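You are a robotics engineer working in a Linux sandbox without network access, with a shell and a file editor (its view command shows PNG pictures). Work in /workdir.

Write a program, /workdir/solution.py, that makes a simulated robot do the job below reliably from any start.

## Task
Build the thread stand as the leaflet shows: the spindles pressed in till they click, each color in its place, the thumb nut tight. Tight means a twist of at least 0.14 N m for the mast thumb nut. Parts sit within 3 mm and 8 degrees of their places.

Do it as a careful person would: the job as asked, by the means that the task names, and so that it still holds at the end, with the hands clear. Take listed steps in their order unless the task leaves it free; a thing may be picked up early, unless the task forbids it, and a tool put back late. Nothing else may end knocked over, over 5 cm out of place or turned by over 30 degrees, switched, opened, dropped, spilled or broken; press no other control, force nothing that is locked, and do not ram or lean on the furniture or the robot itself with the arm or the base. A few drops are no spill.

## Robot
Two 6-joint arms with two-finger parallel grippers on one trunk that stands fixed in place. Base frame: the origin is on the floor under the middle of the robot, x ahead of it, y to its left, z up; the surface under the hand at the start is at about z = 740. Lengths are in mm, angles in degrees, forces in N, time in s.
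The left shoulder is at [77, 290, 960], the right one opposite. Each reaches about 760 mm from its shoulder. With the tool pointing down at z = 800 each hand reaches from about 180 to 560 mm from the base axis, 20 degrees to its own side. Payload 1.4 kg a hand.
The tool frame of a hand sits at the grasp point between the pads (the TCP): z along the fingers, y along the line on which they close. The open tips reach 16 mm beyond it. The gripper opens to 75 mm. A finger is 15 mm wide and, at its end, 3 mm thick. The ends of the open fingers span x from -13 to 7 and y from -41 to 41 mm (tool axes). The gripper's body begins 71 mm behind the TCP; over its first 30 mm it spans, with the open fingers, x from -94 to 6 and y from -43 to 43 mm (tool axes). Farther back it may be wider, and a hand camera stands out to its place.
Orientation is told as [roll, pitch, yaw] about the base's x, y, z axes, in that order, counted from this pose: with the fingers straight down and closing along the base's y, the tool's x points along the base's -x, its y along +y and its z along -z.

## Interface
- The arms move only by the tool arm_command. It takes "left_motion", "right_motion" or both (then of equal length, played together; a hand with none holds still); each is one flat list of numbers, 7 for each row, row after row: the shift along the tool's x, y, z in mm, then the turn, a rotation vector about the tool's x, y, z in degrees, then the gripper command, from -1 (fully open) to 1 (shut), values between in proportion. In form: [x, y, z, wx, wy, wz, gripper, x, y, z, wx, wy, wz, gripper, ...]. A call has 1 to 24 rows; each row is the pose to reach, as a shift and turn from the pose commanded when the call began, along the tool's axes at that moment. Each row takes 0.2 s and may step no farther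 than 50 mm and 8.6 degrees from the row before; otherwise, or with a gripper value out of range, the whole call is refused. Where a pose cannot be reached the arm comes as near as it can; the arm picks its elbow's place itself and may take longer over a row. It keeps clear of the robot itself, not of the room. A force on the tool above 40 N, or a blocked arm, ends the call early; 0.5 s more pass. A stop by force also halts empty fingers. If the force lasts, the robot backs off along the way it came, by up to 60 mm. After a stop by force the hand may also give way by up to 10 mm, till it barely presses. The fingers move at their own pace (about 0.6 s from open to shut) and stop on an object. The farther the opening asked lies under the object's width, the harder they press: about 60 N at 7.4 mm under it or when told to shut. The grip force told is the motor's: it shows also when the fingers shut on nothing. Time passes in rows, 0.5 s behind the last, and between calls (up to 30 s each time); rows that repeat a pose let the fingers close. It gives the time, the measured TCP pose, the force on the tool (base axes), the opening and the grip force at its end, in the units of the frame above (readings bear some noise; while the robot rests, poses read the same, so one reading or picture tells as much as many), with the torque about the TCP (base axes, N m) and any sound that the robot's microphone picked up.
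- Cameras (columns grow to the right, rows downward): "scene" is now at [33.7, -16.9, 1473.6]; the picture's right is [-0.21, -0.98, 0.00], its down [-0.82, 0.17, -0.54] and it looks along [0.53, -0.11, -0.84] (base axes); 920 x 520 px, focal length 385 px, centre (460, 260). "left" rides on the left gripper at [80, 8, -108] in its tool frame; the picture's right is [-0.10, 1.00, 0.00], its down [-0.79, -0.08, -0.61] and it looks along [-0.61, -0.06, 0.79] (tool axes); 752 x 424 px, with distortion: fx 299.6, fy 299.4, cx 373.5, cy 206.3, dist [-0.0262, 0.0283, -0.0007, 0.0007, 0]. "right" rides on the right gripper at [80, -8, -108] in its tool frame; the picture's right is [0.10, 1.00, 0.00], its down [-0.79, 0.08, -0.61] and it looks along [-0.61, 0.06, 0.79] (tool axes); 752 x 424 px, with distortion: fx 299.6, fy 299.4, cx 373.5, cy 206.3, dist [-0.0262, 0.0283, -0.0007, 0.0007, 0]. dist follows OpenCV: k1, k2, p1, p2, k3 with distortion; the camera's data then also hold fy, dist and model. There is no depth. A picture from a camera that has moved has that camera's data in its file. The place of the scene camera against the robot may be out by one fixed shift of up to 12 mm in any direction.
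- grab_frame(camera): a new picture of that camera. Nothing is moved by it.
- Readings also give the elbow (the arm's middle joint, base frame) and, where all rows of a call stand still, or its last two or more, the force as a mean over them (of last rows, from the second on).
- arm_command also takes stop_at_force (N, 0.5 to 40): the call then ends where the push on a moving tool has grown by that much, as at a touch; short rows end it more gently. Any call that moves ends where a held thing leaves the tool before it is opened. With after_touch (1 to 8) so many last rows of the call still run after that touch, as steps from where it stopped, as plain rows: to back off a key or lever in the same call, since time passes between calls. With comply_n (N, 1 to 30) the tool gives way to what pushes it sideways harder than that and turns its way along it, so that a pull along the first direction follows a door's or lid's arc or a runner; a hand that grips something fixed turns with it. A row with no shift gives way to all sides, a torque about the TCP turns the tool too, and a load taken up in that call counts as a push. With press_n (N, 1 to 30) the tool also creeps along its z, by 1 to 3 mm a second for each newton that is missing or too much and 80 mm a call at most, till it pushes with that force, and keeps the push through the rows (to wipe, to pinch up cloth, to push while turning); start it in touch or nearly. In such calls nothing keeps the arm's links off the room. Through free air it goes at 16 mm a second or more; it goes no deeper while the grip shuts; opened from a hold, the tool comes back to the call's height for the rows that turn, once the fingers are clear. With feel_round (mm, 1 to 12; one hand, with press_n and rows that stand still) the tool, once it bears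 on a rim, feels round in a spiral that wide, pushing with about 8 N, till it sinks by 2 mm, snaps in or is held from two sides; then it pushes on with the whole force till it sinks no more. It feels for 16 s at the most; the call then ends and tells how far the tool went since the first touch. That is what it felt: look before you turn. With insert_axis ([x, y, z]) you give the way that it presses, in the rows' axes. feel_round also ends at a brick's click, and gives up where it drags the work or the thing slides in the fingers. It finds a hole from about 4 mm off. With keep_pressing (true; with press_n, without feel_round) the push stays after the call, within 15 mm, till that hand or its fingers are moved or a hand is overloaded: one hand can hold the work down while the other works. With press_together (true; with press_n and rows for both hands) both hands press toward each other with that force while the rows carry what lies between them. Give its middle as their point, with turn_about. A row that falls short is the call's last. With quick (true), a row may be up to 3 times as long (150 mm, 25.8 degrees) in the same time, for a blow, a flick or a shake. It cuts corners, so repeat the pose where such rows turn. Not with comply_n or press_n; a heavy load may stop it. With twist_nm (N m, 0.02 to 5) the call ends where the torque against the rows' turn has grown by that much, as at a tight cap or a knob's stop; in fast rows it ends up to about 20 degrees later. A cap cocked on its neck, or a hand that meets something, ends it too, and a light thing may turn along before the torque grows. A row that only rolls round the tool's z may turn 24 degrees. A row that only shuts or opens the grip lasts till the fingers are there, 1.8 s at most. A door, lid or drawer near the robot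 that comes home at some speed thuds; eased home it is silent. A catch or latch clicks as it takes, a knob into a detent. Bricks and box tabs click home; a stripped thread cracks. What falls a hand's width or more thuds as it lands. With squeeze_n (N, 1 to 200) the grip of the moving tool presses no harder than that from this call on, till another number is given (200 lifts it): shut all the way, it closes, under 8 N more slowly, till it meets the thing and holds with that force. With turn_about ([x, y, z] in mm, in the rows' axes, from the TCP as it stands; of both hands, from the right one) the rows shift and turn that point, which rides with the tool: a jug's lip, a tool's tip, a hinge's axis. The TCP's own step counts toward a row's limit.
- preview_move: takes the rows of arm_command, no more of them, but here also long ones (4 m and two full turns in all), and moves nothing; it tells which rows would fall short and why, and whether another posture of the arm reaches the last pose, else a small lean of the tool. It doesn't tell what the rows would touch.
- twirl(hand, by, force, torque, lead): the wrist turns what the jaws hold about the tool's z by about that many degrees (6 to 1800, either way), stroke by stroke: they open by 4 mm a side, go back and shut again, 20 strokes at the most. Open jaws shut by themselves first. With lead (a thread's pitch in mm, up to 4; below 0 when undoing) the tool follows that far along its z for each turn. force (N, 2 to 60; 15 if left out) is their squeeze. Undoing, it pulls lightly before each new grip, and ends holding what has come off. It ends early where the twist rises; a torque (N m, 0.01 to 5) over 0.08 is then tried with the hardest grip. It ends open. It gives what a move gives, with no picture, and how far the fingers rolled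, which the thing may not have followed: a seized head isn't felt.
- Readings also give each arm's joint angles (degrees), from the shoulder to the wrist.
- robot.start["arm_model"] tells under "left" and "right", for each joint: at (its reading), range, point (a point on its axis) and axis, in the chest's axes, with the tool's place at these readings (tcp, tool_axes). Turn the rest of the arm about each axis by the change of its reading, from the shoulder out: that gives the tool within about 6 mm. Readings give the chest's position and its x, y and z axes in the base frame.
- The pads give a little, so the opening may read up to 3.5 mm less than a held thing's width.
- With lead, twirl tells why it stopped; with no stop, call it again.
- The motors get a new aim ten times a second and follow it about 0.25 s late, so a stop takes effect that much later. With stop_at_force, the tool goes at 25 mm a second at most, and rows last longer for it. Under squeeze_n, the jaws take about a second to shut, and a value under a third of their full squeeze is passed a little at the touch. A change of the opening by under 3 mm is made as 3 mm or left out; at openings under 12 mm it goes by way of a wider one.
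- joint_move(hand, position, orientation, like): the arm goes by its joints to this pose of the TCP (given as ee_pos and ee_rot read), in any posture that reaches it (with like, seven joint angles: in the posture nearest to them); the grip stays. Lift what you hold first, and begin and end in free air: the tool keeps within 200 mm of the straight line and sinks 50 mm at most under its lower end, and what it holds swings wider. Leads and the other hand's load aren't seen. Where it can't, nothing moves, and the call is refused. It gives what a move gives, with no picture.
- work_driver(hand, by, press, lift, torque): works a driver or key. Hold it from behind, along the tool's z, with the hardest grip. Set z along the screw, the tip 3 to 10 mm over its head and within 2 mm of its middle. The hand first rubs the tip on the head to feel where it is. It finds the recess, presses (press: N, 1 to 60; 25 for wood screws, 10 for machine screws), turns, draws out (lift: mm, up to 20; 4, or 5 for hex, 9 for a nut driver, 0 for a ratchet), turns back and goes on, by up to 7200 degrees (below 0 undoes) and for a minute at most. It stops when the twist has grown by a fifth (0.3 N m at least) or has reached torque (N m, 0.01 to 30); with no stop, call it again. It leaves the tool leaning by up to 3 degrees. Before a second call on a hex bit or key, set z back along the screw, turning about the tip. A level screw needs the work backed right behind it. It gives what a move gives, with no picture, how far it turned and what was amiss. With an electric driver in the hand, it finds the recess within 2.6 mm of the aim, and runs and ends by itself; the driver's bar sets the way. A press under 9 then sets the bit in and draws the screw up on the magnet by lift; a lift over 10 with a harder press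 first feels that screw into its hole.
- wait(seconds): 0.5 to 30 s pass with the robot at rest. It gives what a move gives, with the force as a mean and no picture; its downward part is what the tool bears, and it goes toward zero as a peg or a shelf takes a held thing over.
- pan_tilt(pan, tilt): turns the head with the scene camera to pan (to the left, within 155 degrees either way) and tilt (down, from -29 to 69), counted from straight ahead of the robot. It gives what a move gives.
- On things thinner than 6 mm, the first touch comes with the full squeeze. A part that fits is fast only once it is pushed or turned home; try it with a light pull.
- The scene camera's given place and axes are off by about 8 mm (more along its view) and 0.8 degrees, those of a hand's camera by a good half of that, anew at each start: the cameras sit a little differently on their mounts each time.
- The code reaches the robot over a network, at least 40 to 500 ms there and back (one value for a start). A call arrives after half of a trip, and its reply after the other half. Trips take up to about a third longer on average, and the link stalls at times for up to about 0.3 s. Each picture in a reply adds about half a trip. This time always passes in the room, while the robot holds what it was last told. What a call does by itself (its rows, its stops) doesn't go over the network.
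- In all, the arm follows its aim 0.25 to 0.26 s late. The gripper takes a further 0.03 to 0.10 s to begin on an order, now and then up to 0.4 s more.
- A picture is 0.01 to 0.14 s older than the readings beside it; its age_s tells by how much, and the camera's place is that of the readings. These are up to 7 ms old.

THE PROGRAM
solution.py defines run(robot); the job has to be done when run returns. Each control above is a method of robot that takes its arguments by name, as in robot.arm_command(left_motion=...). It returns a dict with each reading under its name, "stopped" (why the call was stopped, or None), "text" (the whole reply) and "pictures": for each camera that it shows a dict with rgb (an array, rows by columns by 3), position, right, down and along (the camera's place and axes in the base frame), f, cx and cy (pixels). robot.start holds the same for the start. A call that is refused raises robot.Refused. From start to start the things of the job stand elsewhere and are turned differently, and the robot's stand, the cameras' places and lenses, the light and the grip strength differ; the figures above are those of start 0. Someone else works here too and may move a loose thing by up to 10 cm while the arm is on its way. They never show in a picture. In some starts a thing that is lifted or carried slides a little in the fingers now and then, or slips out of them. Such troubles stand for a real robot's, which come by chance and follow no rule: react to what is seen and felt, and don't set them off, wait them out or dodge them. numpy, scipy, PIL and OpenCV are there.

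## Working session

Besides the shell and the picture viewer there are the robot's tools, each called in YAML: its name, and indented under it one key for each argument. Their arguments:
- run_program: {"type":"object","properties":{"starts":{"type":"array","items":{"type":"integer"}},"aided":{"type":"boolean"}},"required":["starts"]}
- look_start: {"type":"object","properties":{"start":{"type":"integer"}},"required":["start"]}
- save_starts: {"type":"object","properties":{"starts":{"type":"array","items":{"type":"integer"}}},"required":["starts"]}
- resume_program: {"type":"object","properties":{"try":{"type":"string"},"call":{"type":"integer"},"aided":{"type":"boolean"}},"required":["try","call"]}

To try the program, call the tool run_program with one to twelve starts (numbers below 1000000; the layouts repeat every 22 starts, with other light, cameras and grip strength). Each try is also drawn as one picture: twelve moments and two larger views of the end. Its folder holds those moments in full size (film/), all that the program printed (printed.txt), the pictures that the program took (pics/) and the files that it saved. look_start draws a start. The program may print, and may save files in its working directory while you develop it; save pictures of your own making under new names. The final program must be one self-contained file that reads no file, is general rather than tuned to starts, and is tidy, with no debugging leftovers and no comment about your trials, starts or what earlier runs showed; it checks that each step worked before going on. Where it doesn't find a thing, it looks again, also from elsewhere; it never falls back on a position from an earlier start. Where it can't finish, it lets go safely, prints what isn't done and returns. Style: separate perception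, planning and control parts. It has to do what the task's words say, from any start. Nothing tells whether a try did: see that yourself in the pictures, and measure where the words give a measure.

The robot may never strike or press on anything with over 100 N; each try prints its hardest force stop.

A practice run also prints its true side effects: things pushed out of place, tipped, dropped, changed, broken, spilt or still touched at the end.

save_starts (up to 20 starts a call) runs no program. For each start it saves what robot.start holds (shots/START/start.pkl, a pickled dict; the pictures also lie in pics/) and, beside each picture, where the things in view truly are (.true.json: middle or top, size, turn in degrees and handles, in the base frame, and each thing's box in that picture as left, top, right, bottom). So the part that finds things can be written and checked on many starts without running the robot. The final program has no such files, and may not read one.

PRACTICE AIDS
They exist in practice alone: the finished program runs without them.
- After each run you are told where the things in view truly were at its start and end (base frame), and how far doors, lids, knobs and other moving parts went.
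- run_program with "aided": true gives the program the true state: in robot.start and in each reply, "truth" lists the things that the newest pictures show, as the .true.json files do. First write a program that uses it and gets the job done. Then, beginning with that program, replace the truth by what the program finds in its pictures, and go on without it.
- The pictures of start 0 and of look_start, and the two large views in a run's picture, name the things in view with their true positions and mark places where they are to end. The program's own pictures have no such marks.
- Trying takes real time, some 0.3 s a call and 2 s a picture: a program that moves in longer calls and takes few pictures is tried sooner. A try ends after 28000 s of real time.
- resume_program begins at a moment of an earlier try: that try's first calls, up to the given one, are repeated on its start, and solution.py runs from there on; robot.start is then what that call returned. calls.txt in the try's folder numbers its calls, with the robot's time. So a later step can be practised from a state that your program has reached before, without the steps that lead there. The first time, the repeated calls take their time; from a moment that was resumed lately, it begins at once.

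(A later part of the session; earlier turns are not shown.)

```bash
cd /workdir && cat src/a_geometry.py src/b_kinematics.py src/c_shapes.py src/c_things.py
```

```text
import numpy as np
from scipy.spatial.transform import Rotation

# ======================================================================== geometry
# Poses are 4x4 matrices, or arrays of them. Lengths are in mm, angles in degrees.

X, Y, Z = np.eye(3)
DOWN = np.diag([-1.0, 1.0, -1.0])


def turn(vector):
    vector = np.radians(vector)
    return Rotation.from_rotvec(vector.reshape(-1, 3)).as_matrix().reshape(*vector.shape, 3)


def turn_about(axis, angle):
    return turn(np.asarray(angle, float)[..., None] * axis)


def turn_of(R):
    return np.degrees(Rotation.from_matrix(R.reshape(-1, 3, 3)).as_rotvec()).reshape(R.shape[:-1])


def pose(R=np.eye(3), p=(0, 0, 0)):
    p = np.asarray(p, float)
    T = np.zeros((*np.broadcast_shapes(R.shape[:-2], p.shape[:-1]), 4, 4))
    T[..., :3, :3], T[..., :3, 3], T[..., 3, 3] = R, p, 1
    return T


def at(*p):
    return pose(p=p)


def axes_of(T):
    return T[..., :3, :3]


def place_of(T):
    return T[..., :3, 3]


def axis_of(T):
    return T[..., :3, 2]


def inverse(T):
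    R = np.swapaxes(axes_of(T), -1, -2)
    return pose(R, -(R @ T[..., :3, 3:])[..., 0])


def apply(T, points):
    """One pose applied to any array of points, or many poses to one point or one list of points."""
    points = np.asarray(points, float)
    origin = place_of(T)[..., None, :] if T.ndim > 2 and points.ndim > 1 else place_of(T)
    return points @ np.swapaxes(axes_of(T), -1, -2) + origin


def shifted(T, by):
    return pose(axes_of(T), place_of(T) + by)


def pivoted(T, R, pivot):
    return pose(R, pivot - R @ pivot) @ T


def nudged(T, twist):
    """T shifted by twist[:3] and turned about its own origin by twist[3:], in the outer axes."""
    return pose(turn(twist[..., 3:]) @ axes_of(T), place_of(T) + twist[..., :3])


def moved(T, twist, pivot):
    """T turned about the pivot by twist[3:] and shifted by twist[:3]."""
    return shifted(pivoted(T, turn(twist[..., 3:]), pivot), twist[..., :3])


def difference(T, start):
    """The twist that nudges start into T."""
    rotation = turn_of(axes_of(T) @ np.swapaxes(axes_of(start), -1, -2))
    return np.concatenate([place_of(T) - place_of(start), rotation], -1)


def twist_about(pivot, T, start):
    """The twist about the pivot that moves start into T."""
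    return difference(T @ inverse(start) @ at(*pivot), at(*pivot))


def norm(v):
    return np.linalg.norm(v, axis=-1)


def unit(v):
    v = np.asarray(v, float)
    return v / np.maximum(norm(v)[..., None], 1e-9)


def heading(angle):
    angle = np.radians(angle)
    return np.stack([np.cos(angle), np.sin(angle), 0 * angle], -1)


def bearing(v):
    return np.degrees(np.arctan2(v[..., 1], v[..., 0]))


def wrapped(angle):
    return (angle + 180) % 360 - 180


def angle_between(a, b):
    return np.degrees(np.arccos(np.clip((unit(a) * unit(b)).sum(-1), -1, 1)))


def swing(a, b):
    """The shortest rotation that takes direction a to direction b."""
    axis = np.cross(a, b)
    if norm(axis) < 1e-9:
        axis = np.cross(a, X if abs(unit(a)[0]) < 0.9 else Y)
    return turn(unit(axis) * angle_between(a, b))


def grid(*ranges):
    """All combinations of the values, as one flat array for each range."""
    return [values.ravel() for values in np.meshgrid(*ranges, indexing="ij")]


def steps(reach, step):
    """Values a step apart that cover -reach to reach, 0 among them."""
    count = int(round(reach / step))
    return step * np.arange(-count, count + 1.0)


def eased(length):
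    """Shares of a way that start and end gently and never step by more than 1 / length."""
    count = int(length * np.pi / 2) + 2
    return (1 - np.cos(np.pi * np.arange(1, count + 1) / count)) / 2


def tool_pose(p, azimuth=0.0, tilt=0.0, roll=0.0):
    """The tool at p, its fingers tilted from straight down toward azimuth, then rolled about them."""
    return pose(turn_about(Z, azimuth) @ turn_about(-Y, tilt) @ DOWN @ turn_about(Z, roll), p)
import numpy as np
from a_geometry import *

# ======================================================================== kinematics


class Chain:
    """The joints of one arm in the robot's base frame. side is 1 for the left arm, -1 for the right."""

    LIMITS = np.array([(-148, 173), (-88, 118), (2, 175), (-88, 88), (2, 178), (-118, 118)], float)
    HOME = np.array([0, 0, 90, 90, 90, 0], float)
    UPPER_ARM, FOREARM, WRIST = 264.0, np.hypot(245, 60), 74.0
    STRAIGHT = np.degrees(np.arctan2(60, 245))
    WRIST_IN_TOOL = np.array([-44, 0, -166.3])

    def __init__(self, side):
        self.side = side
        self.points = np.array([(60, 0, 920), (80, 0, 960), (80, 0, 1224), (325, 0, 1284),
                                (325, 0, 1210), (325, 0, 1210)]) + 300 * side * Y
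        self.axes = np.array([-side * Z, Y, Y, Y, side * X, side * Z])
        self.tool = pose(DOWN, (281, 300 * side, 1043.7))

    def forward(self, q):
        """The tool's pose, and a point on each joint's axis with that axis."""
        T = pose(p=np.zeros((*q.shape[:-1], 3)))
        points, axes = [], []
        for j, (point, axis) in enumerate(zip(self.points, self.axes)):
            points.append(apply(T, point))
            axes.append(axes_of(T) @ axis)
            R = turn_about(axis, q[..., j] - self.HOME[j])
            T = T @ pose(R, point - R @ point)
        return T @ self.tool, np.stack(points, -2), np.stack(axes, -2)

    def solve(self, T):
        """The joint angles for these tool poses; out of reach, the elbow's angle falls below its range."""
        wrist = apply(T, self.WRIST_IN_TOOL) - self.points[1] + 20 * X
        azimuth = bearing(wrist)
        M = turn_about(Z, -azimuth) @ axes_of(T) @ DOWN
        lean = np.degrees(np.arcsin(np.clip(-M[..., 1, 2], -1, 1)))
        pitch = np.arctan2(M[..., 0, 2], M[..., 2, 2])
        roll = np.degrees(np.arctan2(M[..., 1, 0], M[..., 1, 1]))
        out = norm(wrist[..., :2]) - 20 + self.WRIST * np.sin(pitch)
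        up = wrist[..., 2] + self.WRIST * np.cos(pitch)
        a, b, span = self.UPPER_ARM, self.FOREARM, np.hypot(out, up)
        bend = np.arccos(np.clip((span ** 2 - a * a - b * b) / (2 * a * b), -1, 1))
        shoulder = 90 - np.degrees(np.arctan2(up, out) + np.arctan2(b * np.sin(bend), a + b * np.cos(bend)))
        elbow = np.degrees(bend) + self.STRAIGHT
        hand = wrapped(np.degrees(pitch) + 180 - shoulder - elbow)
        elbow = np.where(span > a + b, a + b - span, elbow)
        return np.stack([-self.side * azimuth, shoulder, elbow, hand, 90 + self.side * lean, self.side * roll], -1)

    def nearest(self, T):
        """The postures within the joints' limits that come nearest to these tool poses."""
        q = self.solve(T).clip(*self.LIMITS.T)
        q[..., 2] = np.maximum(q[..., 2], self.STRAIGHT + 0.5)
        return q

    def slack(self, q):
        """How many degrees the postures keep from the joints' limits and from a straight elbow."""
        room = np.minimum(q - self.LIMITS[:, 0], self.LIMITS[:, 1] - q).min(-1)
        return np.minimum(room, (q[..., 2] - self.STRAIGHT) / 3)
from functools import cached_property, lru_cache
import numpy as np
from scipy.spatial import ConvexHull
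from a_geometry import *

# ======================================================================== shapes


class Shape:
    """A rigid thing: the edges that show in pictures and the convex solids that fill it."""

    def __init__(self):
        self.lines, self.rims, self.flanks, self.solids, self.corners = [], [], [], [], []

    def hull(self, points):
        points = np.asarray(points, float)
        planes = ConvexHull(points).equations
        self.solids.append(planes[np.unique(planes.round(3), axis=0, return_index=True)[1]])
        self.corners.append(points)
        return self

    def block(self, xs, ys, zs, frame=np.eye(4)):
        return self.hull(apply(frame, np.transpose(grid(xs, ys, zs))))

    def rod(self, a, b, radius):
        frame = pose(swing(Z, np.subtract(b, a)), a)
        return self.hull(apply(frame, [radius * heading(angle) + z * Z for z in (0, norm(np.subtract(b, a)))
                                       for angle in range(0, 360, 45)]))

    def outline(self, points, closed=True):
        points = np.asarray(points, float)
        self.lines += list(zip(points, np.roll(points, -1, 0)))[:None if closed else -1]
        return self

    def rectangle(self, xs, ys, z):
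        return self.outline([(xs[i], ys[j], z) for i, j in ((0, 0), (0, 1), (1, 1), (1, 0))])

    def box(self, xs, ys, zs, foot=True):
        for z in zs[0 if foot else 1:]:
            self.rectangle(xs, ys, z)
        for x, y in zip(*grid(xs, ys)):
            self.outline([(x, y, z) for z in zs], closed=False)
        return self.block(xs, ys, zs)

    def rim(self, radius, z, centre=(0, 0)):
        self.rims.append((np.array([*centre, z], float), radius))
        return self

    def frustum(self, low, high, centre=(0, 0), rims=(True, True)):
        """A round solid about z between two (radius, z) sections."""
        for section, shows in zip((low, high), rims):
            if shows:
                self.rim(*section, centre)
        self.flanks.append((np.array([*centre, 0.0]), low, high))
        return self.hull([r * heading(a) + (*centre, z) for r, z in (low, high) for a in range(0, 360, 24)])

    def edges(self, eye, spacing):
        """Points on the edges and on the outline as seen from eye, and their directions."""
        lines = list(self.lines)
        for centre, (r0, z0), (r1, z1) in self.flanks:
            sight = eye - centre
            reach = (r0 + (r1 - r0) * (sight[2] - z0) / (z1 - z0)) / max(norm(sight[:2]), 1e-6)
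            if abs(reach) < 1:
                for out in heading(bearing(sight) + np.degrees(np.arccos(reach)) * np.array([-1, 1])):
                    lines.append((centre + r0 * out + z0 * Z, centre + r1 * out + z1 * Z))
        points, directions = [np.zeros((0, 3))], [np.zeros((0, 3))]
        for a, b in lines:
            length = norm(b - a)
            count = int(np.clip(length / spacing, 1, 24 + length / 8))
            points.append(a + np.outer((np.arange(count) + 1) / (count + 1), b - a))
            directions.append(np.tile((b - a) / length, (count, 1)))
        for centre, radius in self.rims:
            angles = np.linspace(0, 360, int(np.clip(6.3 * radius / spacing, 10, 60)), endpoint=False)
            points.append(centre + radius * heading(angles))
            directions.append(heading(angles + 90))
        return np.concatenate(points), np.concatenate(directions)

    def hides(self, eye, points, margin=-0.5):
        """Which of the points lie behind a solid, grown by margin, as seen from eye."""
        hidden = np.zeros(len(points), bool)
        if not self.solids or not (norm(np.cross(unit(points - eye), self.middle - eye)) < self.radius + 1).any():
            return hidden
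        for planes in self.solids:
            outside = planes[:, :3] @ eye + planes[:, 3] - margin
            rate = (points - eye) @ planes[:, :3].T
            reach = -outside / np.where(np.abs(rate) < 1e-9, 1e-9, rate)
            enter = np.where(rate < 0, reach, 0).max(1)
            hidden |= enter < np.where(rate >= 0, reach, 1).min(1).clip(max=1)
        return hidden

    @cached_property
    def samples(self):
        """The solids' corners, and points between them on the surface."""
        between_corners = []
        for corners in self.corners:
            for face in ConvexHull(corners).simplices:
                for a, b in zip(corners[face], corners[np.roll(face, 1)]):
                    between_corners.append(np.linspace(a, b, min(int(norm(b - a) / 9) + 2, 60)))
        points = np.concatenate(between_corners)
        return np.concatenate([*self.corners, points[np.unique((points / 11).round(), axis=0, return_index=True)[1]]])

    @cached_property
    def bounds(self):
        return self.samples.min(0), self.samples.max(0)

    @cached_property
    def middle(self):
        return np.mean(self.bounds, 0)

    @cached_property
    def radius(self):
        return norm(self.samples - self.middle).max()

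    def distance(self, points):
        """About how far the points lie outside, never too much."""
        columns = points.reshape(-1, 3).T
        outside = [(planes[:, :3] @ columns + planes[:, 3:]).max(0) for planes in self.solids]
        return np.min(outside, 0).reshape(points.shape[:-1])

    def gaps(self, poses, other, where, enough=25.0):
        """The room between this shape at each of the poses and the other shape, up to enough."""
        relative = inverse(where) @ poses
        gaps = np.full(len(poses), enough)
        near = np.flatnonzero(other.distance(apply(relative, self.middle)) < self.radius + enough)
        for a, b, T in ((self, other, relative[near]), (other, self, inverse(relative[near]))):
            within = b.distance(apply(T, a.middle)) < a.radius + enough
            samples = np.c_[a.samples, np.ones(len(a.samples))].T.astype(np.float32)
            x, y, z = (T[within, i].astype(np.float32) @ samples for i in range(3))
            low, high = np.float32(b.bounds[0] - enough), np.float32(b.bounds[1] + enough)
            close = (x > low[0]) & (x < high[0]) & (y > low[1]) & (y < high[1]) & (z > low[2]) & (z < high[2])
            np.minimum.at(gaps, near[within][close.nonzero()[0]], b.distance(np.c_[x[close], y[close], z[close]]))
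        return gaps
from functools import lru_cache
import numpy as np
from a_geometry import *
from c_shapes import *

# ======================================================================== the gripper and the kit

FULL_OPENING = 75.0
FOREARM_RADIUS = 55.0
FOREARM = Shape().rod((0, 0, -40), (0, 0, 290), FOREARM_RADIUS)


def camera_mount(side):
    along, right = unit([-0.6093, -0.06 * side, 0.7906]), unit([-0.0977 * side, 0.9952, 0])
    down = unit(np.cross(along, right))
    return pose(np.c_[np.cross(down, along), down, along], (81.2, 7.3 * side, -107.9))


def finger_outline(opening):
    """The edges of the fingers that the hand's camera sees clearly, in the tool's frame."""
    corners = np.array([(8.4, 22.3, -48), (7.3, 7.8, -10.7), (7.6, 2.85, 15.8), (7.6, 0, 15.8), (-6, 0, 14.8),
                        (-43.6, 1.8, -30)]) + opening / 2 * Y
    return Shape().outline(corners, closed=False).outline(corners * (1, -1, 1), closed=False)


@lru_cache(None)
def gripper_shape(opening):
    """The fingers and the gripper's body, in the tool's frame."""
    sections = [((-6, 7.5), 3, 15.7), ((-27.5, 7.5), 8, -10.5), ((-64, 8.5), 25, -54)]
    shape = Shape()
    for side in (-1, 1):
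        for pair in zip(sections, sections[1:]):
            shape.hull([(x, side * (opening / 2 + y), z) for xs, thick, z in pair for x in xs for y in (0, thick)])
    shape.block((-94, 9), (-opening / 2 - 26, opening / 2 + 26), (-75, -54))
    return shape.block((-94, 9), (-46, 46), (-100, -66))


@lru_cache(None)
def hand_shape(side, opening):
    """All that moves with the tool and may hit things, with some room to spare round the camera and the wrist."""
    shape, mount = Shape(), camera_mount(side)
    for corners in gripper_shape(opening).corners:
        shape.hull(corners)
    shape.block((-12, 12), (-12, 12), (-26, -1), mount).rod((-20, 0, -135), apply(mount, -14 * Z), 8)
    return shape.rod((-44, 0, -100), (-44, 0, -140), 40).rod((-44, 0, -135), (-44, 0, -200), 88)


# The world's frame lies on the parts board, under the middle of the base as it is laid out;
# x points away from the robot. The base's own frame starts out the same.
TABLE = -11.0
BOARD_X, BOARD_Y = (-76.3, 183.0), (-359.7, 359.7)
RACK_SEATS = [at(-31.5, y, 16.0) for y in (168.0, 210.0, 252.0)]
MAST_ON_BEARERS = pose(turn_about(X, 90), (133.5, 290.5, 14.0))
BAR_ON_BEARERS = at(153.0, -200.0, 8.0)

SPINDLE_SEATS = [at(-25.5, y, 18.0) for y in (75.0, 0.0, -75.0)]
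BOBBIN_SEAT, PIN_TOP = at(38.5, -80.0, 22.0), 39.5
MAST_SEAT, SOCKET_TOP = at(38.5, 0.0, 10.0), 40.0
SPINDLE_FOOT, SPINDLE_TOP, COLLAR, FLANGE = -14.0, 74.0, 4.0, 4.0
MAST_SHOULDER, TENON_TOP, STUD_TOP, BAR_THICKNESS = 191.0, 198.0, 211.0, 8.0


def base_shape():
    shape = Shape().box((-56.5, 18.2), (-109.8, 109.8), (2.7, 18)).box((18.2, 56), (-109.8, 109.8), (2.7, 9.7))
    for seat in SPINDLE_SEATS:
        shape.rim(4.25, 18, seat[:2, 3])
    shape.box((25.6, 51.4), (-12.9, 12.9), (9.7, SOCKET_TOP)).rectangle((32.1, 44.9), (-6.4, 6.4), SOCKET_TOP)
    pin = BOBBIN_SEAT[:2, 3]
    return shape.frustum((7.8, 9.7), (7.8, 22), pin).frustum((2.65, 22), (2.65, PIN_TOP), pin)


def bar_shape():
    shape = Shape().box((-9, 9), (-88, 88), (0, BAR_THICKNESS)).rectangle((-4.35, 4.35), (-4.35, 4.35), BAR_THICKNESS)
    for root, eye in ((75, 75), (-12, 0), (-75, -75)):
        shape.rod((-9, root, 4), (-59, eye, 4), 1.3).rod((-64, eye, 2.8), (-64, eye, 5.2), 6.2)
        shape.rim(6, 4.5, (-64, eye)).rim(4, 4.5, (-64, eye))
    return shape


BASE = base_shape()
BOARD = Shape().box(BOARD_X, BOARD_Y, (TABLE, -0.2), foot=False).box((-43.4, -19.4), (150.2, 270.1), (0, 15.8))
BOARD_PLAN = Shape().block(BOARD_X, BOARD_Y, (-999, 999))
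RACK = Shape().block((-43.4, -19.4), (150.2, 270.1), (0, 15.8))
BEARERS = Shape()
for bearer_xs, bearer_y in (((118, 149), 245), ((118, 149), 135), ((125, 168), -155), ((125, 168), -245)):
    BEARERS.block(bearer_xs, (bearer_y - 3.5, bearer_y + 3.5), (0, 8))
TABLE_TOP = Shape().block((-900, 900), (-1200, 1200), (TABLE - 100, TABLE))
BEYOND_TABLE = Shape().block((-500, 600), (630, 900), (TABLE, 220)).block((-500, 600), (720, 900), (TABLE, 370))
TRUNK = Shape().block((-200, 100), (-200, 200), (700, 1400)).block((-200, 150), (-450, 450), (700, 790))  # in the robot's frame


def support_level(point):
    on_board = BOARD_X[0] < point[0] < BOARD_X[1] and BOARD_Y[0] < point[1] < BOARD_Y[1]
    return 0.0 if on_board else TABLE


class Grip:
    """A way to hold a part: the point on it that lies depth beyond the TCP, and the tool's angles in the part's frame.

    With a twist, the part turns till it lies flat on the pads. A makeshift grip only serves to move it to a handier place.
    """

    def __init__(self, point, width, depth, tilt, lean=0.0, azimuth=0.0, twist=0.0, cost=0.0, makeshift=False):
        R = turn_about(Z, azimuth) @ turn_about(X, lean) @ turn_about(-Y, tilt) @ DOWN
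        self.holding = pose(R, point) @ at(0, 0, -depth)
        self.closing = pose(turn_about(Z, twist)) @ self.holding
        self.width, self.cost, self.makeshift = width, cost, makeshift


def over_tips(height, depth, tilt):
    """The point on a part's axis at which a grip keeps the fingertips at this height."""
    return Z * (height + (15.7 - depth) * abs(np.cos(np.radians(tilt))) + 7.5 * abs(np.sin(np.radians(tilt))))


def tilt_cost(tilt, best=35):
    return ((tilt - best) / 25) ** 2 if 0 <= tilt <= 70 else 4.0


class Kind:
    """A sort of part.

    play is the room that the open fingers leave it on each side; wobble, the degrees by which it may lie askew on the
    pads; slack, the mm and degrees by which it may be off when seated. rests maps the tilts at which it may be set down
    to the tilts at which it then lies. shades bounds the logarithm of its brightness over that of the table.
    symmetry counts the turns about its axis that leave it the same.
    """

    def __init__(self, name, shape, grips, squeeze, play, wobble, slack, rests, shades=(-3, 3), symmetry=36):
        self.name, self.shape, self.grips, self.squeeze, self.play = name, shape, grips, squeeze, play
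        self.wobble, self.slack, self.rests, self.shades = wobble, slack, rests, shades
        self.sound = np.array([not grip.makeshift for grip in grips])
        self.round = symmetry > 4
        self.turns = pose(turn_about(Z, np.arange(symmetry) * 360 / symmetry))

    def like(self, goal, T):
        """Of the poses in which such a part looks as it does at goal, the one nearest to T."""
        if self.round:
            return pose(swing(axis_of(T), axis_of(goal)) @ axes_of(T), place_of(goal))
        goals = goal @ self.turns
        return goals[norm(difference(goals, T)[:, 3:]).argmin()]

    def resting(self, point, tilt, azimuth):
        """The pose of such a part on a level support at point."""
        R = turn_about(Z, azimuth) @ turn_about(Y, tilt)
        lowest = (self.shape.samples @ R.T)[:, 2].min()
        return pose(R, np.array(point, float) - (R @ self.shape.middle) * (1, 1, 0) - lowest * Z)

    def usual_rests(self):
        """The poses in which such a part mostly lies, round the origin."""
        tilt = min(self.rests)
        return [self.resting(np.zeros(3), tilt, azimuth) for azimuth in range(0, 1 if self.round and not tilt else 360, 6)]


# The logarithms of red over green and of green over blue.
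TINTS = {"red": (1.0, 0.05), "yellow": (0.18, 1.0), "blue": (-0.35, -0.5), None: (0.0, 0.02)}
COLOURS = ("red", "yellow", "blue")
LOW_TILTS, ALL_TILTS = range(0, 66, 5), range(-170, 181, 10)
STEEP_TILTS = [tilt for tilt in ALL_TILTS if tilt not in LOW_TILTS]

BOBBIN = Kind(
    "bobbin",
    Shape().frustum((10.25, 0), (10.25, 1)).frustum((9.8, 1), (9.8, 10.6), rims=(False, False))
    .frustum((10.25, 10.6), (10.25, 11.6)).rim(3.1, 0).rim(3.1, 11.6),
    [Grip(over_tips(1, 11, tilt), 20.5, 11, tilt, cost=tilt_cost(tilt, 25)) for tilt in LOW_TILTS]
    + [Grip(5.8 * Z, 20.5, 9, tilt, cost=4) for tilt in ALL_TILTS],
    squeeze=20, play=7, wobble=2, slack=(0.3, 0.5), rests={0: 0, 25: 0, 90: 90})
NUT = Kind(
    "thumb nut",
    Shape().frustum((7, 0), (7, 5)).frustum((14.4, 5), (14.4, 14), rims=(True, False))
    .frustum((14.4, 14), (13.6, 15), rims=(False, True)).rim(3.9, 15).rim(3.9, 0),
    [Grip(over_tips(2, 10, tilt), 28, 10, tilt, cost=tilt_cost(tilt)) for tilt in LOW_TILTS]
    + [Grip(10 * Z, 28, depth, tilt, cost=4, makeshift=True) for tilt in ALL_TILTS for depth in (6, 12.5)],
    squeeze=25, play=7, wobble=2, slack=((0.3, 0.3, 3), 1), rests={0: 0, 20: 0, 90: 90}, shades=(-4, -0.65))
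HOLDER = Kind(
    "cone holder",
    Shape().frustum((21, 0), (21, FLANGE)).frustum((11.25, FLANGE), (9.85, 26.3), rims=(True, False))
    .frustum((9.85, 26.3), (8.5, 28.6), rims=(False, True)).rim(5.1, 28.6).rim(5.1, 0),
    [Grip(over_tips(height, depth, tilt), 21, depth, tilt, cost=tilt_cost(tilt) + cost)
     for tilt in LOW_TILTS for height, depth, cost in ((7, 6, 0), (13, 10, 2))]
    + [Grip(19 * Z, 21, 8, tilt, cost=3, makeshift=True) for tilt in ALL_TILTS]
    + [Grip(height * Z, 21, depth, tilt, lean, cost=(abs(lean) / 25) ** 2 + depth / 2, makeshift=True)
       for tilt in range(20, 90, 3) for lean in (-45, -35, -20, 0, 20, 35, 45) for height, depth in ((21, 9), (23, 13))],
    squeeze=20, play=6, wobble=1.5, slack=(0.4, 0.5), rests={0: 0, 28: 0, 115: 115}, shades=(-0.15, 3))
CONE = Kind(
    "cone",
    Shape().frustum((22.1, 4.3), (16.6, 54), rims=(True, False)).frustum((16.6, 54), (15, 57), rims=(False, True))
    .frustum((9.7, 57), (9.7, 62)).rim(7.3, 62).frustum((14.5, 0), (14.5, 4.3), rims=(True, False)).rim(12, 0),
    [Grip(height * Z, 45 - 0.22 * height, 4, tilt, cost=tilt_cost(tilt)) for tilt in [*LOW_TILTS, *STEEP_TILTS]
     for height in (30, 40)],
    squeeze=25, play=8, wobble=2.5, slack=(1, 2), rests={0: 0, 96.3: 96.3})
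SPINDLE = Kind(
    "spindle",
    Shape().frustum((4, -12.7), (4, 0)).frustum((8, 0), (8, COLLAR)).frustum((4, COLLAR), (4, 72), rims=(True, False))
    .frustum((4, 72), (2.2, SPINDLE_TOP), rims=(False, True)),
    [Grip(height * Z, 8, 4, tilt, cost=tilt_cost(tilt) + cost) for tilt in range(15, 66, 5)
     for height, cost in ((38, 0), (52, 0.5))]
    + [Grip(30 * Z, 8, 12.5, tilt, cost=4, makeshift=True) for tilt in ALL_TILTS],
    squeeze=60, play=8, wobble=0.7, slack=(0, 0), rests={93: 93})
MAST = Kind(
    "mast",
    Shape().box((-6, 6), (-6, 6), (1, MAST_SHOULDER)).box((-4, 4), (-4, 4), (MAST_SHOULDER, TENON_TOP))
    .frustum((2.9, TENON_TOP), (2.9, STUD_TOP)),
    [Grip(height * Z, 12, depth, tilt, twist=twist,
          cost=((tilt - 60) / 40) ** 2 + (twist / 25) ** 2 + abs(height - 95) / 40 + (depth - 5) / 8)
     for tilt in range(50, 131, 10) for height in (75, 95, 112, 130) for depth in (5, 10)
     for twist in (-36, -30, -24, -12, 0, 12, 24, 30, 36)],
    squeeze=60, play=9, wobble=0.5, slack=(0.2, (0.6, 0.6, 1.5)), rests={90: 90}, symmetry=4)
BAR = Kind(
    "guide bar",
    bar_shape(),
    [Grip((-24, -8.4, 4), 2.5, depth, tilt, lean, azimuth=-13.5, cost=tilt_cost(tilt, 40) + (lean / 30) ** 2 + cost)
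     for tilt in LOW_TILTS for lean in steps(40, 10) for depth, cost in ((8, 0), (13, 3))],
    squeeze=50, play=8, wobble=3, slack=(0.3, (0.7, 0.7, 2.5)), rests={0: 0}, shades=(-0.15, 3), symmetry=1)

THREAD_START = 5.5  # how far above its seat the nut takes on the thread

# How far above its seat a part first meets what it goes into or onto.
ENTRY = {BOBBIN: PIN_TOP - BOBBIN_SEAT[2, 3], MAST: SOCKET_TOP - MAST_SEAT[2, 3], SPINDLE: -SPINDLE_FOOT,
         HOLDER: SPINDLE_TOP - COLLAR, CONE: SPINDLE_TOP - COLLAR - FLANGE, BAR: STUD_TOP - MAST_SHOULDER,
         NUT: STUD_TOP - MAST_SHOULDER - BAR_THICKNESS}

FINISHED_STAND = [(MAST.shape, MAST_SEAT), (BAR.shape, MAST_SEAT @ at(0, 0, MAST_SHOULDER)),
                  *((kind.shape, seat @ at(0, 0, z)) for seat in SPINDLE_SEATS for kind, z in ((SPINDLE, 0), (CONE, COLLAR + FLANGE)))]
```

```bash
cd /workdir && cat src/d_fitting.py src/e_calibration.py src/f_world.py
```

```text
import copy
import cv2
import numpy as np
from scipy.linalg import block_diag
from a_geometry import *

# ======================================================================== perception: pictures and shape fitting


class View:
    """A picture, the pose of its camera and how that may be off, and what is known to stand in front of the things."""

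    def __init__(self, picture):
        self.rgb = picture["rgb"].astype(np.float32)
        self.light = cv2.GaussianBlur(self.rgb ** 2 / 160, (0, 0), 0.7)
        self.focal = np.array([picture["f"], picture.get("fy", picture["f"])])
        self.centre = np.array([picture["cx"], picture["cy"]]) - 0.5
        self.distortion = picture.get("dist", np.zeros(5))
        axes = np.c_[picture["right"], picture["down"], picture["along"]]
        self.camera = pose(turn(turn_of(axes)), picture["position"])
        self.blocked = np.zeros(self.rgb.shape[:2], np.uint8)
        self.occluders, self.freedoms, self.ignored, self._edge_maps = [], [], [], []

    def at(self, camera):
        view = copy.copy(self)
        view.camera = camera
        return view

    @property
    def eye(self):
        return self.camera[:3, 3]

    def _distorted(self, xy):
        k1, k2, p1, p2, k3 = self.distortion
        x, y = xy[..., 0], xy[..., 1]
        r2 = np.minimum(x * x + y * y, 4)
        gain = 1 + r2 * (k1 + r2 * (k2 + r2 * k3))
        return np.stack([x * gain + 2 * p1 * x * y + p2 * (r2 + 2 * x * x),
                         y * gain + 2 * p2 * x * y + p1 * (r2 + 2 * y * y)], -1)

    def local(self, points):
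        return (np.asarray(points, float) - self.eye) @ self.camera[:3, :3]

    def project(self, points):
        p = self.local(points)
        return self.centre + self.focal * self._distorted((p[..., :2] / np.maximum(p[..., 2:], 1)).clip(-20, 20))

    def ray(self, pixels):
        seen = (np.asarray(pixels, float) - self.centre) / self.focal
        xy = seen
        for _ in range(6):
            xy = xy + seen - self._distorted(xy)
        return unit(np.concatenate([xy, np.ones_like(xy[..., :1])], -1)) @ self.camera[:3, :3].T

    def on_level(self, pixels, z):
        ray = self.ray(pixels)
        return self.eye + ray * ((z - self.eye[2]) / np.minimum(ray[..., 2:], -1e-3))

    def scale(self, point):
        """Pixels per mm at this point."""
        return self.focal[0] / max(self.local(point)[2], 20)

    def silhouette(self, shape, T, grow=0):
        mask = np.zeros_like(self.blocked)
        for corners in shape.corners:
            points = apply(T, corners)
            if (self.local(points)[:, 2] > 10).all():
                cv2.fillConvexPoly(mask, cv2.convexHull(np.rint(self.project(points)).astype(np.int32)), 1)
        return cv2.dilate(mask, np.ones((2 * grow + 1,) * 2, np.uint8))

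    def is_free(self, pixels):
        height, width = self.blocked.shape
        u, v = np.rint(pixels).astype(int).T
        inside = (u > 2) & (v > 2) & (u < width - 3) & (v < height - 3)
        return inside & (self.blocked[v.clip(0, height - 1), u.clip(0, width - 1)] == 0)

    def colours(self, pixels):
        pixels = np.asarray(pixels, np.float32)
        grid = pixels.reshape(len(pixels), -1, 2)
        values = cv2.remap(self.light, grid, None, cv2.INTER_LINEAR, borderMode=cv2.BORDER_REPLICATE)
        return values.reshape(*pixels.shape[:-1], 3)

    def edge_maps(self):
        """For eight directions, how clear an edge runs across that direction near each pixel (0 to 1)."""
        if not self._edge_maps:
            image = np.log(cv2.GaussianBlur(self.rgb, (0, 0), 1.0) + 40)
            du, dv = (cv2.Sobel(image, cv2.CV_32F, i, 1 - i, scale=1 / 8) for i in (1, 0))
            uu, uv, vv = (du * du).sum(2), (du * dv).sum(2), (dv * dv).sum(2)
            for angle in np.arange(8) * np.pi / 8:
                c, s = np.float32(np.cos(angle)), np.float32(np.sin(angle))
                across = c * c * uu + 2 * c * s * uv + s * s * vv
                clear = np.maximum(4 * across - 3 * (uu + vv), 0) / (uu + vv + 0.05 ** 2)
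                self._edge_maps.append(cv2.GaussianBlur(clear, (0, 0), 1.0))
        return self._edge_maps


def visible_edges(view, shape, T, others=(), gap=3.0):
    """Edge points of the shape at T that show in the view: their places, pixels and pixel normals."""
    eye = apply(inverse(T), view.eye)
    points, directions = shape.edges(eye, gap / view.scale(T[:3, 3]))
    world = apply(T, points)
    pixels = view.project(world)
    keep = view.is_free(pixels) & (view.local(world)[:, 2] > 20)
    keep[keep] = ~shape.hides(eye, points[keep])
    for other, where in [*others, *view.occluders]:
        to_other = inverse(where)
        keep[keep] = ~other.hides(apply(to_other, view.eye), apply(to_other, world[keep]), margin=0.3)
    along = unit(view.project(world[keep] + 0.1 * directions[keep] @ T[:3, :3].T) - pixels[keep])
    return world[keep], pixels[keep], along[:, ::-1] * (-1, 1)


def edge_candidates(view, pixels, normals, reach, count=4):
    """The clearest edges along each normal: their offsets in pixels and their clearness (0 to 1)."""
    offsets = np.arange(-reach - 1, reach + 1.1, 0.5)
    line = pixels[:, None] + offsets[None, :, None] * normals[:, None]
    aside = normals[:, None, ::-1] * (-1.2, 1.2)
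    left, middle, right = (view.colours(line + k * aside) for k in (-1, 0, 1))
    profile = (left + middle + right) / 3
    slope = np.linalg.norm(profile[:, 2:] - profile[:, :-2], axis=2)
    sideways = np.linalg.norm(right - left, axis=2)[:, 1:-1] / 2.4
    contrast = np.maximum(slope - sideways, 0) / (profile[:, 1:-1].mean(2) + 15)
    before, here, after = slope[:, :-2], slope[:, 1:-1], slope[:, 2:]
    clear = (contrast ** 2 / (contrast ** 2 + 0.09 ** 2))[:, 1:-1] * ((here > before) & (here >= after))
    exact = offsets[2:-2] + 0.25 * ((after - before) / np.maximum(2 * here - before - after, 1e-6)).clip(-1, 1)
    best = np.argsort(-clear, axis=1)[:, :count]
    return np.take_along_axis(exact, best, 1), np.take_along_axis(clear, best, 1)


def pixel_rates(view, points, normals, pivot):
    """How far the points move along their normals, in pixels, for each part of a twist about the pivot."""
    p = view.local(points)
    n = normals * view.focal / p[:, 2:]
    rate = np.c_[n, -(n * p[:, :2]).sum(1) / p[:, 2]] @ view.camera[:3, :3].T
    return np.c_[rate, np.radians(np.cross(points - pivot, rate))]


def best_shift(view, pixels, normals, reach):
    """The shift of the picture points that lays them best on edges, and the mean clearness there."""
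    shifts = steps(reach, 1 + reach // 24).astype(int)
    bins = np.rint(np.arctan2(normals[:, 1], normals[:, 0]) * 8 / np.pi).astype(int) % 8
    height, width = view.blocked.shape
    u, v = np.rint(pixels).astype(int).T
    u, v = (u[:, None, None] + shifts).clip(0, width - 1), (v[:, None, None] + shifts[:, None]).clip(0, height - 1)
    score = sum((edges[v[bins == i], u[bins == i]] * (view.blocked[v[bins == i], u[bins == i]] == 0)).sum(0)
                for i, edges in enumerate(view.edge_maps())) / len(pixels)
    row, column = np.unravel_index(score.argmax(), score.shape)
    return shifts[[column, row]], float(score.max())


def scatter(shift, angle, axes=np.eye(3)):
    """The covariance of a twist with these spreads (numbers, or triples along the axes)."""
    return block_diag(*(axes * np.square(spread) @ axes.T for spread in (shift, angle)))


class Freedom:
    """A way in which things may be off: by a twist about the pivot with this covariance."""

    def __init__(self, pivot, covariance):
        variances, directions = np.linalg.eigh(covariance)
        self.pivot, self.covariance, self.basis = pivot, covariance, directions * np.sqrt(variances.clip(0))


class Body:
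    """A shape at a pose from which it may be off by its freedoms."""

    def __init__(self, shape, T, *freedoms):
        self.shape, self.T, self.freedoms = shape, T, freedoms


def displaced(T, freedoms, twists):
    for freedom in freedoms:
        T = moved(T, twists.get(freedom, np.zeros(6)), freedom.pivot)
    return T


class Outline:
    """The edges of a body that show in a view, and how fast they move with each of the freedoms."""

    SWELL = 0.45  # by how many pixels light and shade make things look stouter or slimmer

    def __init__(self, view, body, twists, freedoms, others, gap):
        self.view, self.body = view, body
        self.seen = view.at(displaced(view.camera, view.freedoms, twists))
        T = displaced(body.T, body.freedoms, twists)
        points, self.pixels, self.normals = visible_edges(self.seen, body.shape, T, others, gap)
        self.rates = np.zeros((len(points), 6 * len(freedoms)))
        for i, freedom in enumerate(freedoms):
            sign = (freedom in body.freedoms) - (freedom in view.freedoms)
            if sign:
                pivot = freedom.pivot + twists.get(freedom, np.zeros(6))[:3]
                self.rates[:, 6 * i:6 * i + 6] = sign * pixel_rates(self.seen, points, self.normals, pivot) @ freedom.basis

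    @property
    def swell(self):
        outward = ((self.pixels - self.pixels.mean(0)) * self.normals).sum(1)
        return self.SWELL * np.tanh(outward / 2)


def outlines(views, bodies, twists, freedoms, others, gap):
    placed = [(body.shape, displaced(body.T, body.freedoms, twists)) for body in bodies]
    every = [Outline(view, body, twists, freedoms, [*others, *placed[:i], *placed[i + 1:]], gap)
             for view in views for i, body in enumerate(bodies) if body not in view.ignored]
    return [outline for outline in every if len(outline.pixels)]


def search(view, bodies, twists, freedom, reach, others=(), gap=3.0):
    """Slides the bodies' edges over the picture by one freedom. Gives the best match's score and twists."""
    seen = outlines([view], bodies, twists, [freedom], others, gap)
    if sum(len(outline.pixels) for outline in seen) < 8:
        return 0.0, twists
    pixels, normals, rates = (np.concatenate([getattr(outline, name) for outline in seen])
                              for name in ("pixels", "normals", "rates"))
    shift, score = best_shift(view, pixels, normals, int(reach))
    values = np.linalg.solve(rates.T @ rates + np.eye(6), rates.T @ normals @ shift)
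    return score, {**twists, freedom: twists.get(freedom, 0) + freedom.basis @ values}


def best_of(scored, count):
    return [entry[1:] if len(entry) > 2 else entry[1] for entry in sorted(scored, key=lambda entry: -entry[0])[:count]]


class Fit:
    """The twists of the views' and the bodies' freedoms at which the bodies' edges lie on those in the pictures."""

    def __init__(self, views, bodies, twists, others=(), blurs=(4, 2, 1, 0.6), gap=3.0, only=None):
        self.freedoms = only or list(dict.fromkeys(freedom for each in (*views, *bodies) for freedom in each.freedoms))
        basis = block_diag(*(freedom.basis for freedom in self.freedoms))
        self.values = np.linalg.pinv(basis, 1e-6) @ np.concatenate([twists.get(each, np.zeros(6)) for each in self.freedoms])
        self.twists, self.information = twists, np.eye(len(basis))
        for blur in blurs:
            self.outlines = outlines(views, bodies, self.twists, self.freedoms, others, gap)
            if self.outlines:
                self._improve(blur)
                self.twists = {**twists, **dict(zip(self.freedoms, (basis @ self.values).reshape(-1, 6)))}

    def _improve(self, blur):
        candidates = [edge_candidates(each.view, each.pixels, each.normals, int(2.5 * blur + 1.5)) for each in self.outlines]
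        offsets, clear = map(np.concatenate, zip(*candidates))
        rates = np.c_[np.concatenate([outline.rates for outline in self.outlines]),
                      block_diag(*(outline.swell[:, None] for outline in self.outlines))]
        counts = np.array([len(outline.pixels) for outline in self.outlines])
        weights = np.repeat(1 / (1 + counts / 50), counts) / blur ** 2
        values = np.r_[self.values, np.zeros(len(counts))]
        change = 0 * values
        for _ in range(5):
            miss = offsets - (rates @ change)[:, None]
            likely = clear * np.exp(-0.5 * (miss / blur) ** 2)
            share = likely / (likely.sum(1, keepdims=True) + 0.15)
            weighted = rates.T * share.sum(1) * weights
            self.information = weighted @ rates + np.eye(len(values))
            wanted = (share * offsets).sum(1) / (share.sum(1) + 1e-9)
            change = np.linalg.solve(self.information, weighted @ wanted - values)
        self.values = (values + change)[:len(self.values)]
        found = (clear * np.exp(-0.5 * (miss / 0.8) ** 2)).max(1)
        for outline, matches in zip(self.outlines, np.split(found, counts.cumsum())):
            outline.matches = matches

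    def pose(self, body):
        return displaced(body.T, body.freedoms, self.twists)

    def covariance(self, freedom):
        block = slice(6 * self.freedoms.index(freedom), 6 * self.freedoms.index(freedom) + 6)
        return freedom.basis @ np.linalg.inv(self.information)[block, block] @ freedom.basis.T

    def matches(self, body=None, view=None):
        """For each edge point that should show, how well it does (0 to 1)."""
        return np.concatenate([[], *(outline.matches for outline in self.outlines
                                     if body in (None, outline.body) and view in (None, outline.view))])

    def support(self, body=None, view=None):
        """The share of the edges that show where they should; a few points alone count for little."""
        matches = self.matches(body, view)
        return matches.sum() / (len(matches) + 8)

    @property
    def merit(self):
        return self.support() - 0.003 * self.values @ self.values
import numpy as np
from a_geometry import *
from b_kinematics import *
from c_things import *
from d_fitting import *

# ======================================================================== perception: where a hand truly is


class Calibration:
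    """Turns an arm's readings into its true pose in the world's frame.

    A Kalman filter over the arm's errors. Its last six states hold what is left over near the latest posture.
    """

    LOCAL_SPAN = 30.0

    def __init__(self, chain, robot_base, q):
        self.chain, self.robot_base = chain, robot_base
        self.posture, self.anchor, self.play = q, q, np.zeros(6)
        count = self.features(q).shape[-1]
        self.mean, self.covariance = np.zeros(count), np.eye(count)

    def follow(self, q):
        """Keeps track of the side of its backlash that each joint lies on."""
        self.play = np.clip(self.play + (q - self.posture) / 0.2, -1, 1)
        self.posture = q

    def features(self, q):
        """For each error of the arm, the twist that one standard deviation of it gives the tool."""
        T, points, axes = self.chain.forward(q)
        p = place_of(T)[..., None, :]
        same = np.broadcast_to(np.eye(3), axes_of(T).shape)

        def shifts(directions):
            return np.concatenate([directions, 0 * directions], -1)

        def turns(about, through):
            return np.concatenate([np.radians(np.cross(about, p - through)), about], -1)

        joints = turns(axes, points)
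        waves = [size * joints * wave(np.radians(rate * q))[..., None]
                 for rate, size in ((2, 0.6), (4, 0.2)) for wave in (np.sin, np.cos)]
        stretch = [3.0 * shifts(same) * (p - (450, 0, 880))[..., i, None] / 100 for i in range(3)]
        rows = [2.5 * joints, 15.0 * shifts(same), turns(same, points[..., :1, :]), *waves, *stretch,
                2.0 * shifts(np.swapaxes(axes_of(T), -1, -2)), 0.07 * joints * self.play[:, None],
                0.9 * shifts(same), 0.15 * turns(same, p)]
        rows = np.concatenate(rows, -2).reshape(*q.shape[:-1], -1, 2, 3) @ axes_of(self.robot_base).T
        return np.swapaxes(rows.reshape(*q.shape[:-1], -1, 6), -1, -2)

    def _kept(self, q):
        """For each state, how much of it still holds at this posture."""
        kept = np.ones((*q.shape[:-1], len(self.mean)))
        kept[..., -6:] = np.exp(-norm(q - self.anchor) / self.LOCAL_SPAN)[..., None]
        return kept

    def error(self, q):
        return (self.features(q) @ (self.mean * self._kept(q))[..., None])[..., 0]

    def true_pose(self, reading):
        return nudged(self.robot_base @ reading, self.error(self.chain.nearest(reading)))

    def reading_for(self, T, rounds=3):
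        """The reading at which the tool truly is at T."""
        to_robot = inverse(self.robot_base)
        reading = to_robot @ nudged(T, -self.error(self.posture))
        for _ in range(rounds):
            reading = to_robot @ nudged(T, -self.error(self.chain.nearest(reading)))
        return reading

    def spread(self):
        """Moves the filter on to the present posture, and gives the covariance of the tool's twist there."""
        kept = self._kept(self.posture) * np.r_[np.ones(len(self.mean) - 6), np.full(6, 0.97)]
        self.mean = self.mean * kept
        self.covariance = self.covariance * np.outer(kept, kept) + np.diag(1 - kept ** 2)
        self.anchor = self.posture
        features = self.features(self.posture)
        return features @ self.covariance @ features.T

    def learn(self, twist, covariance):
        """Takes in a twist of the tool that was fitted with spread() as its prior, and the covariance left."""
        features = self.features(self.posture)
        prior = features @ self.covariance @ features.T
        gain = self.covariance @ features.T @ np.linalg.inv(prior)
        self.mean = self.mean + gain @ twist
        self.covariance = self.covariance - gain @ (prior - covariance) @ gain.T


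def find_camera_mount(view, side, opening):
    """Where the camera sits on the gripper, from the fingers in its picture; None if they don't show well."""
    view.camera = camera_mount(side)
    freedom = Freedom(np.zeros(3), scatter(5, 0.4))
    fingers = Body(finger_outline(opening), np.eye(4), freedom)
    starts = [search(view, [fingers], {freedom: np.r_[axis_of(view.camera) * depth, 0, 0, 0]}, freedom, 30)
              for depth in steps(15, 3)]
    fit = Fit([view], [fingers], best_of(starts, 1)[0])
    return inverse(fit.pose(fingers)) @ view.camera if fit.support() > 0.55 else None


def anchor(view, bodies, others):
    """Fits the view's camera, which may be far off, to the bodies."""
    freedom, sight = view.freedoms[0], axis_of(view.camera)
    shift, angle = np.sqrt(np.diag(freedom.covariance).reshape(2, 3).mean(1))
    starts, blurs = [{}], (4, 3, 2, 1)
    if shift > 2 or angle > 0.5:
        twists = [np.r_[sight * depth + np.radians(roll) * np.cross(sight, freedom.pivot - view.eye), sight * roll]
                  for depth, roll in zip(*grid(steps(2 * shift, 8), steps(2 * angle, 2.5)))]
        reach = min(5 * shift + 12 * angle, 70)
        starts += best_of([search(view, bodies, {freedom: twist}, freedom, reach, others, 7) for twist in twists], 3)
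        blurs = (6, *blurs)
    return max((Fit([view], bodies, start, others, blurs, 4.0) for start in starts), key=lambda fit: fit.merit)
import numpy as np
from a_geometry import *
from c_things import *
from d_fitting import *

# ======================================================================== what is known of the room


class Mishap(Exception):
    """Something didn't go as planned."""


class Part:
    """One part of the kit. T is its pose, None while it is lost; doubt says within how many mm that is known.

    A part lies level if its height and tilt follow from its support. It has a place once it sits on the stand.
    Grips that have failed on it are shunned.
    """

    def __init__(self, kind, T=None, doubt=12.0, colour=None):
        self.kind, self.shape, self.T, self.doubt, self.colour = kind, kind.shape, T, doubt, colour
        self.name = f"{colour} {kind.name}" if colour else kind.name
        self.level, self.place, self.shunned = True, None, []

    @property
    def middle(self):
        return apply(self.T, self.shape.middle)


class Place:
    """Where a part belongs: at an offset from the part that carries it, or from the base."""

    def __init__(self, offset, host=None):
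        self.offset, self.host = offset, host


class World:
    def __init__(self):
        self.base, self.base_covariance = np.eye(4), scatter((0.3, 0.3, 0), (0, 0, 0.1))
        self.parts, self.seated, self.arms, self.clutter, self.fixtures = [], [], [], [], []
        self.head = None

    def base_was_touched(self):
        self.base_covariance = self.base_covariance + scatter((1.5, 1.5, 0), (0, 0, 0.7))

    def move_base(self, T):
        for part in self.seated:
            part.T = T @ inverse(self.base) @ part.T
        self.base, self.base_covariance = T, scatter((3, 3, 0), (0, 0, 1.5))

    def level_at(self, point):
        """The height of what a loose part would rest on here."""
        x, y, _ = apply(inverse(self.base), point)
        on_base = abs(x) < 56 and abs(y) < 110
        return self.base[2, 3] + (18.0 if x < 18 else 9.7) if on_base else support_level(point)

    def seat(self, part, place):
        part.T, part.place, part.doubt = self.pose_of(place), place, 1.0
        self.seated.append(part)

    def pose_of(self, place):
        return (place.host.T if place.host else self.base) @ place.offset

    def placed(self, *without):
        return [part for part in self.parts if part.T is not None and part not in without]

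    def occluders(self, *without):
        return [(part.shape, part.T) for part in self.placed(*without)]

    def grippers(self, *without):
        return [(gripper_shape(round(arm.opening)), arm.tool) for arm in self.arms if arm not in without]

    def supports(self):
        return [(TABLE_TOP, np.eye(4)), (BOARD, np.eye(4)), (BEARERS, np.eye(4))]

    def obstacles(self, *without):
        """Shapes, their poses, and how much extra room to leave them."""
        return ([(BASE, self.base, 0.0)] + [(*thing, 0.0) for thing in self.clutter + self.fixtures]
                + [(part.shape, part.T, part.doubt) for part in self.placed(*without)]
                + [(*body, 12.0) for arm in self.arms if arm not in without for body in arm.bodies])
```

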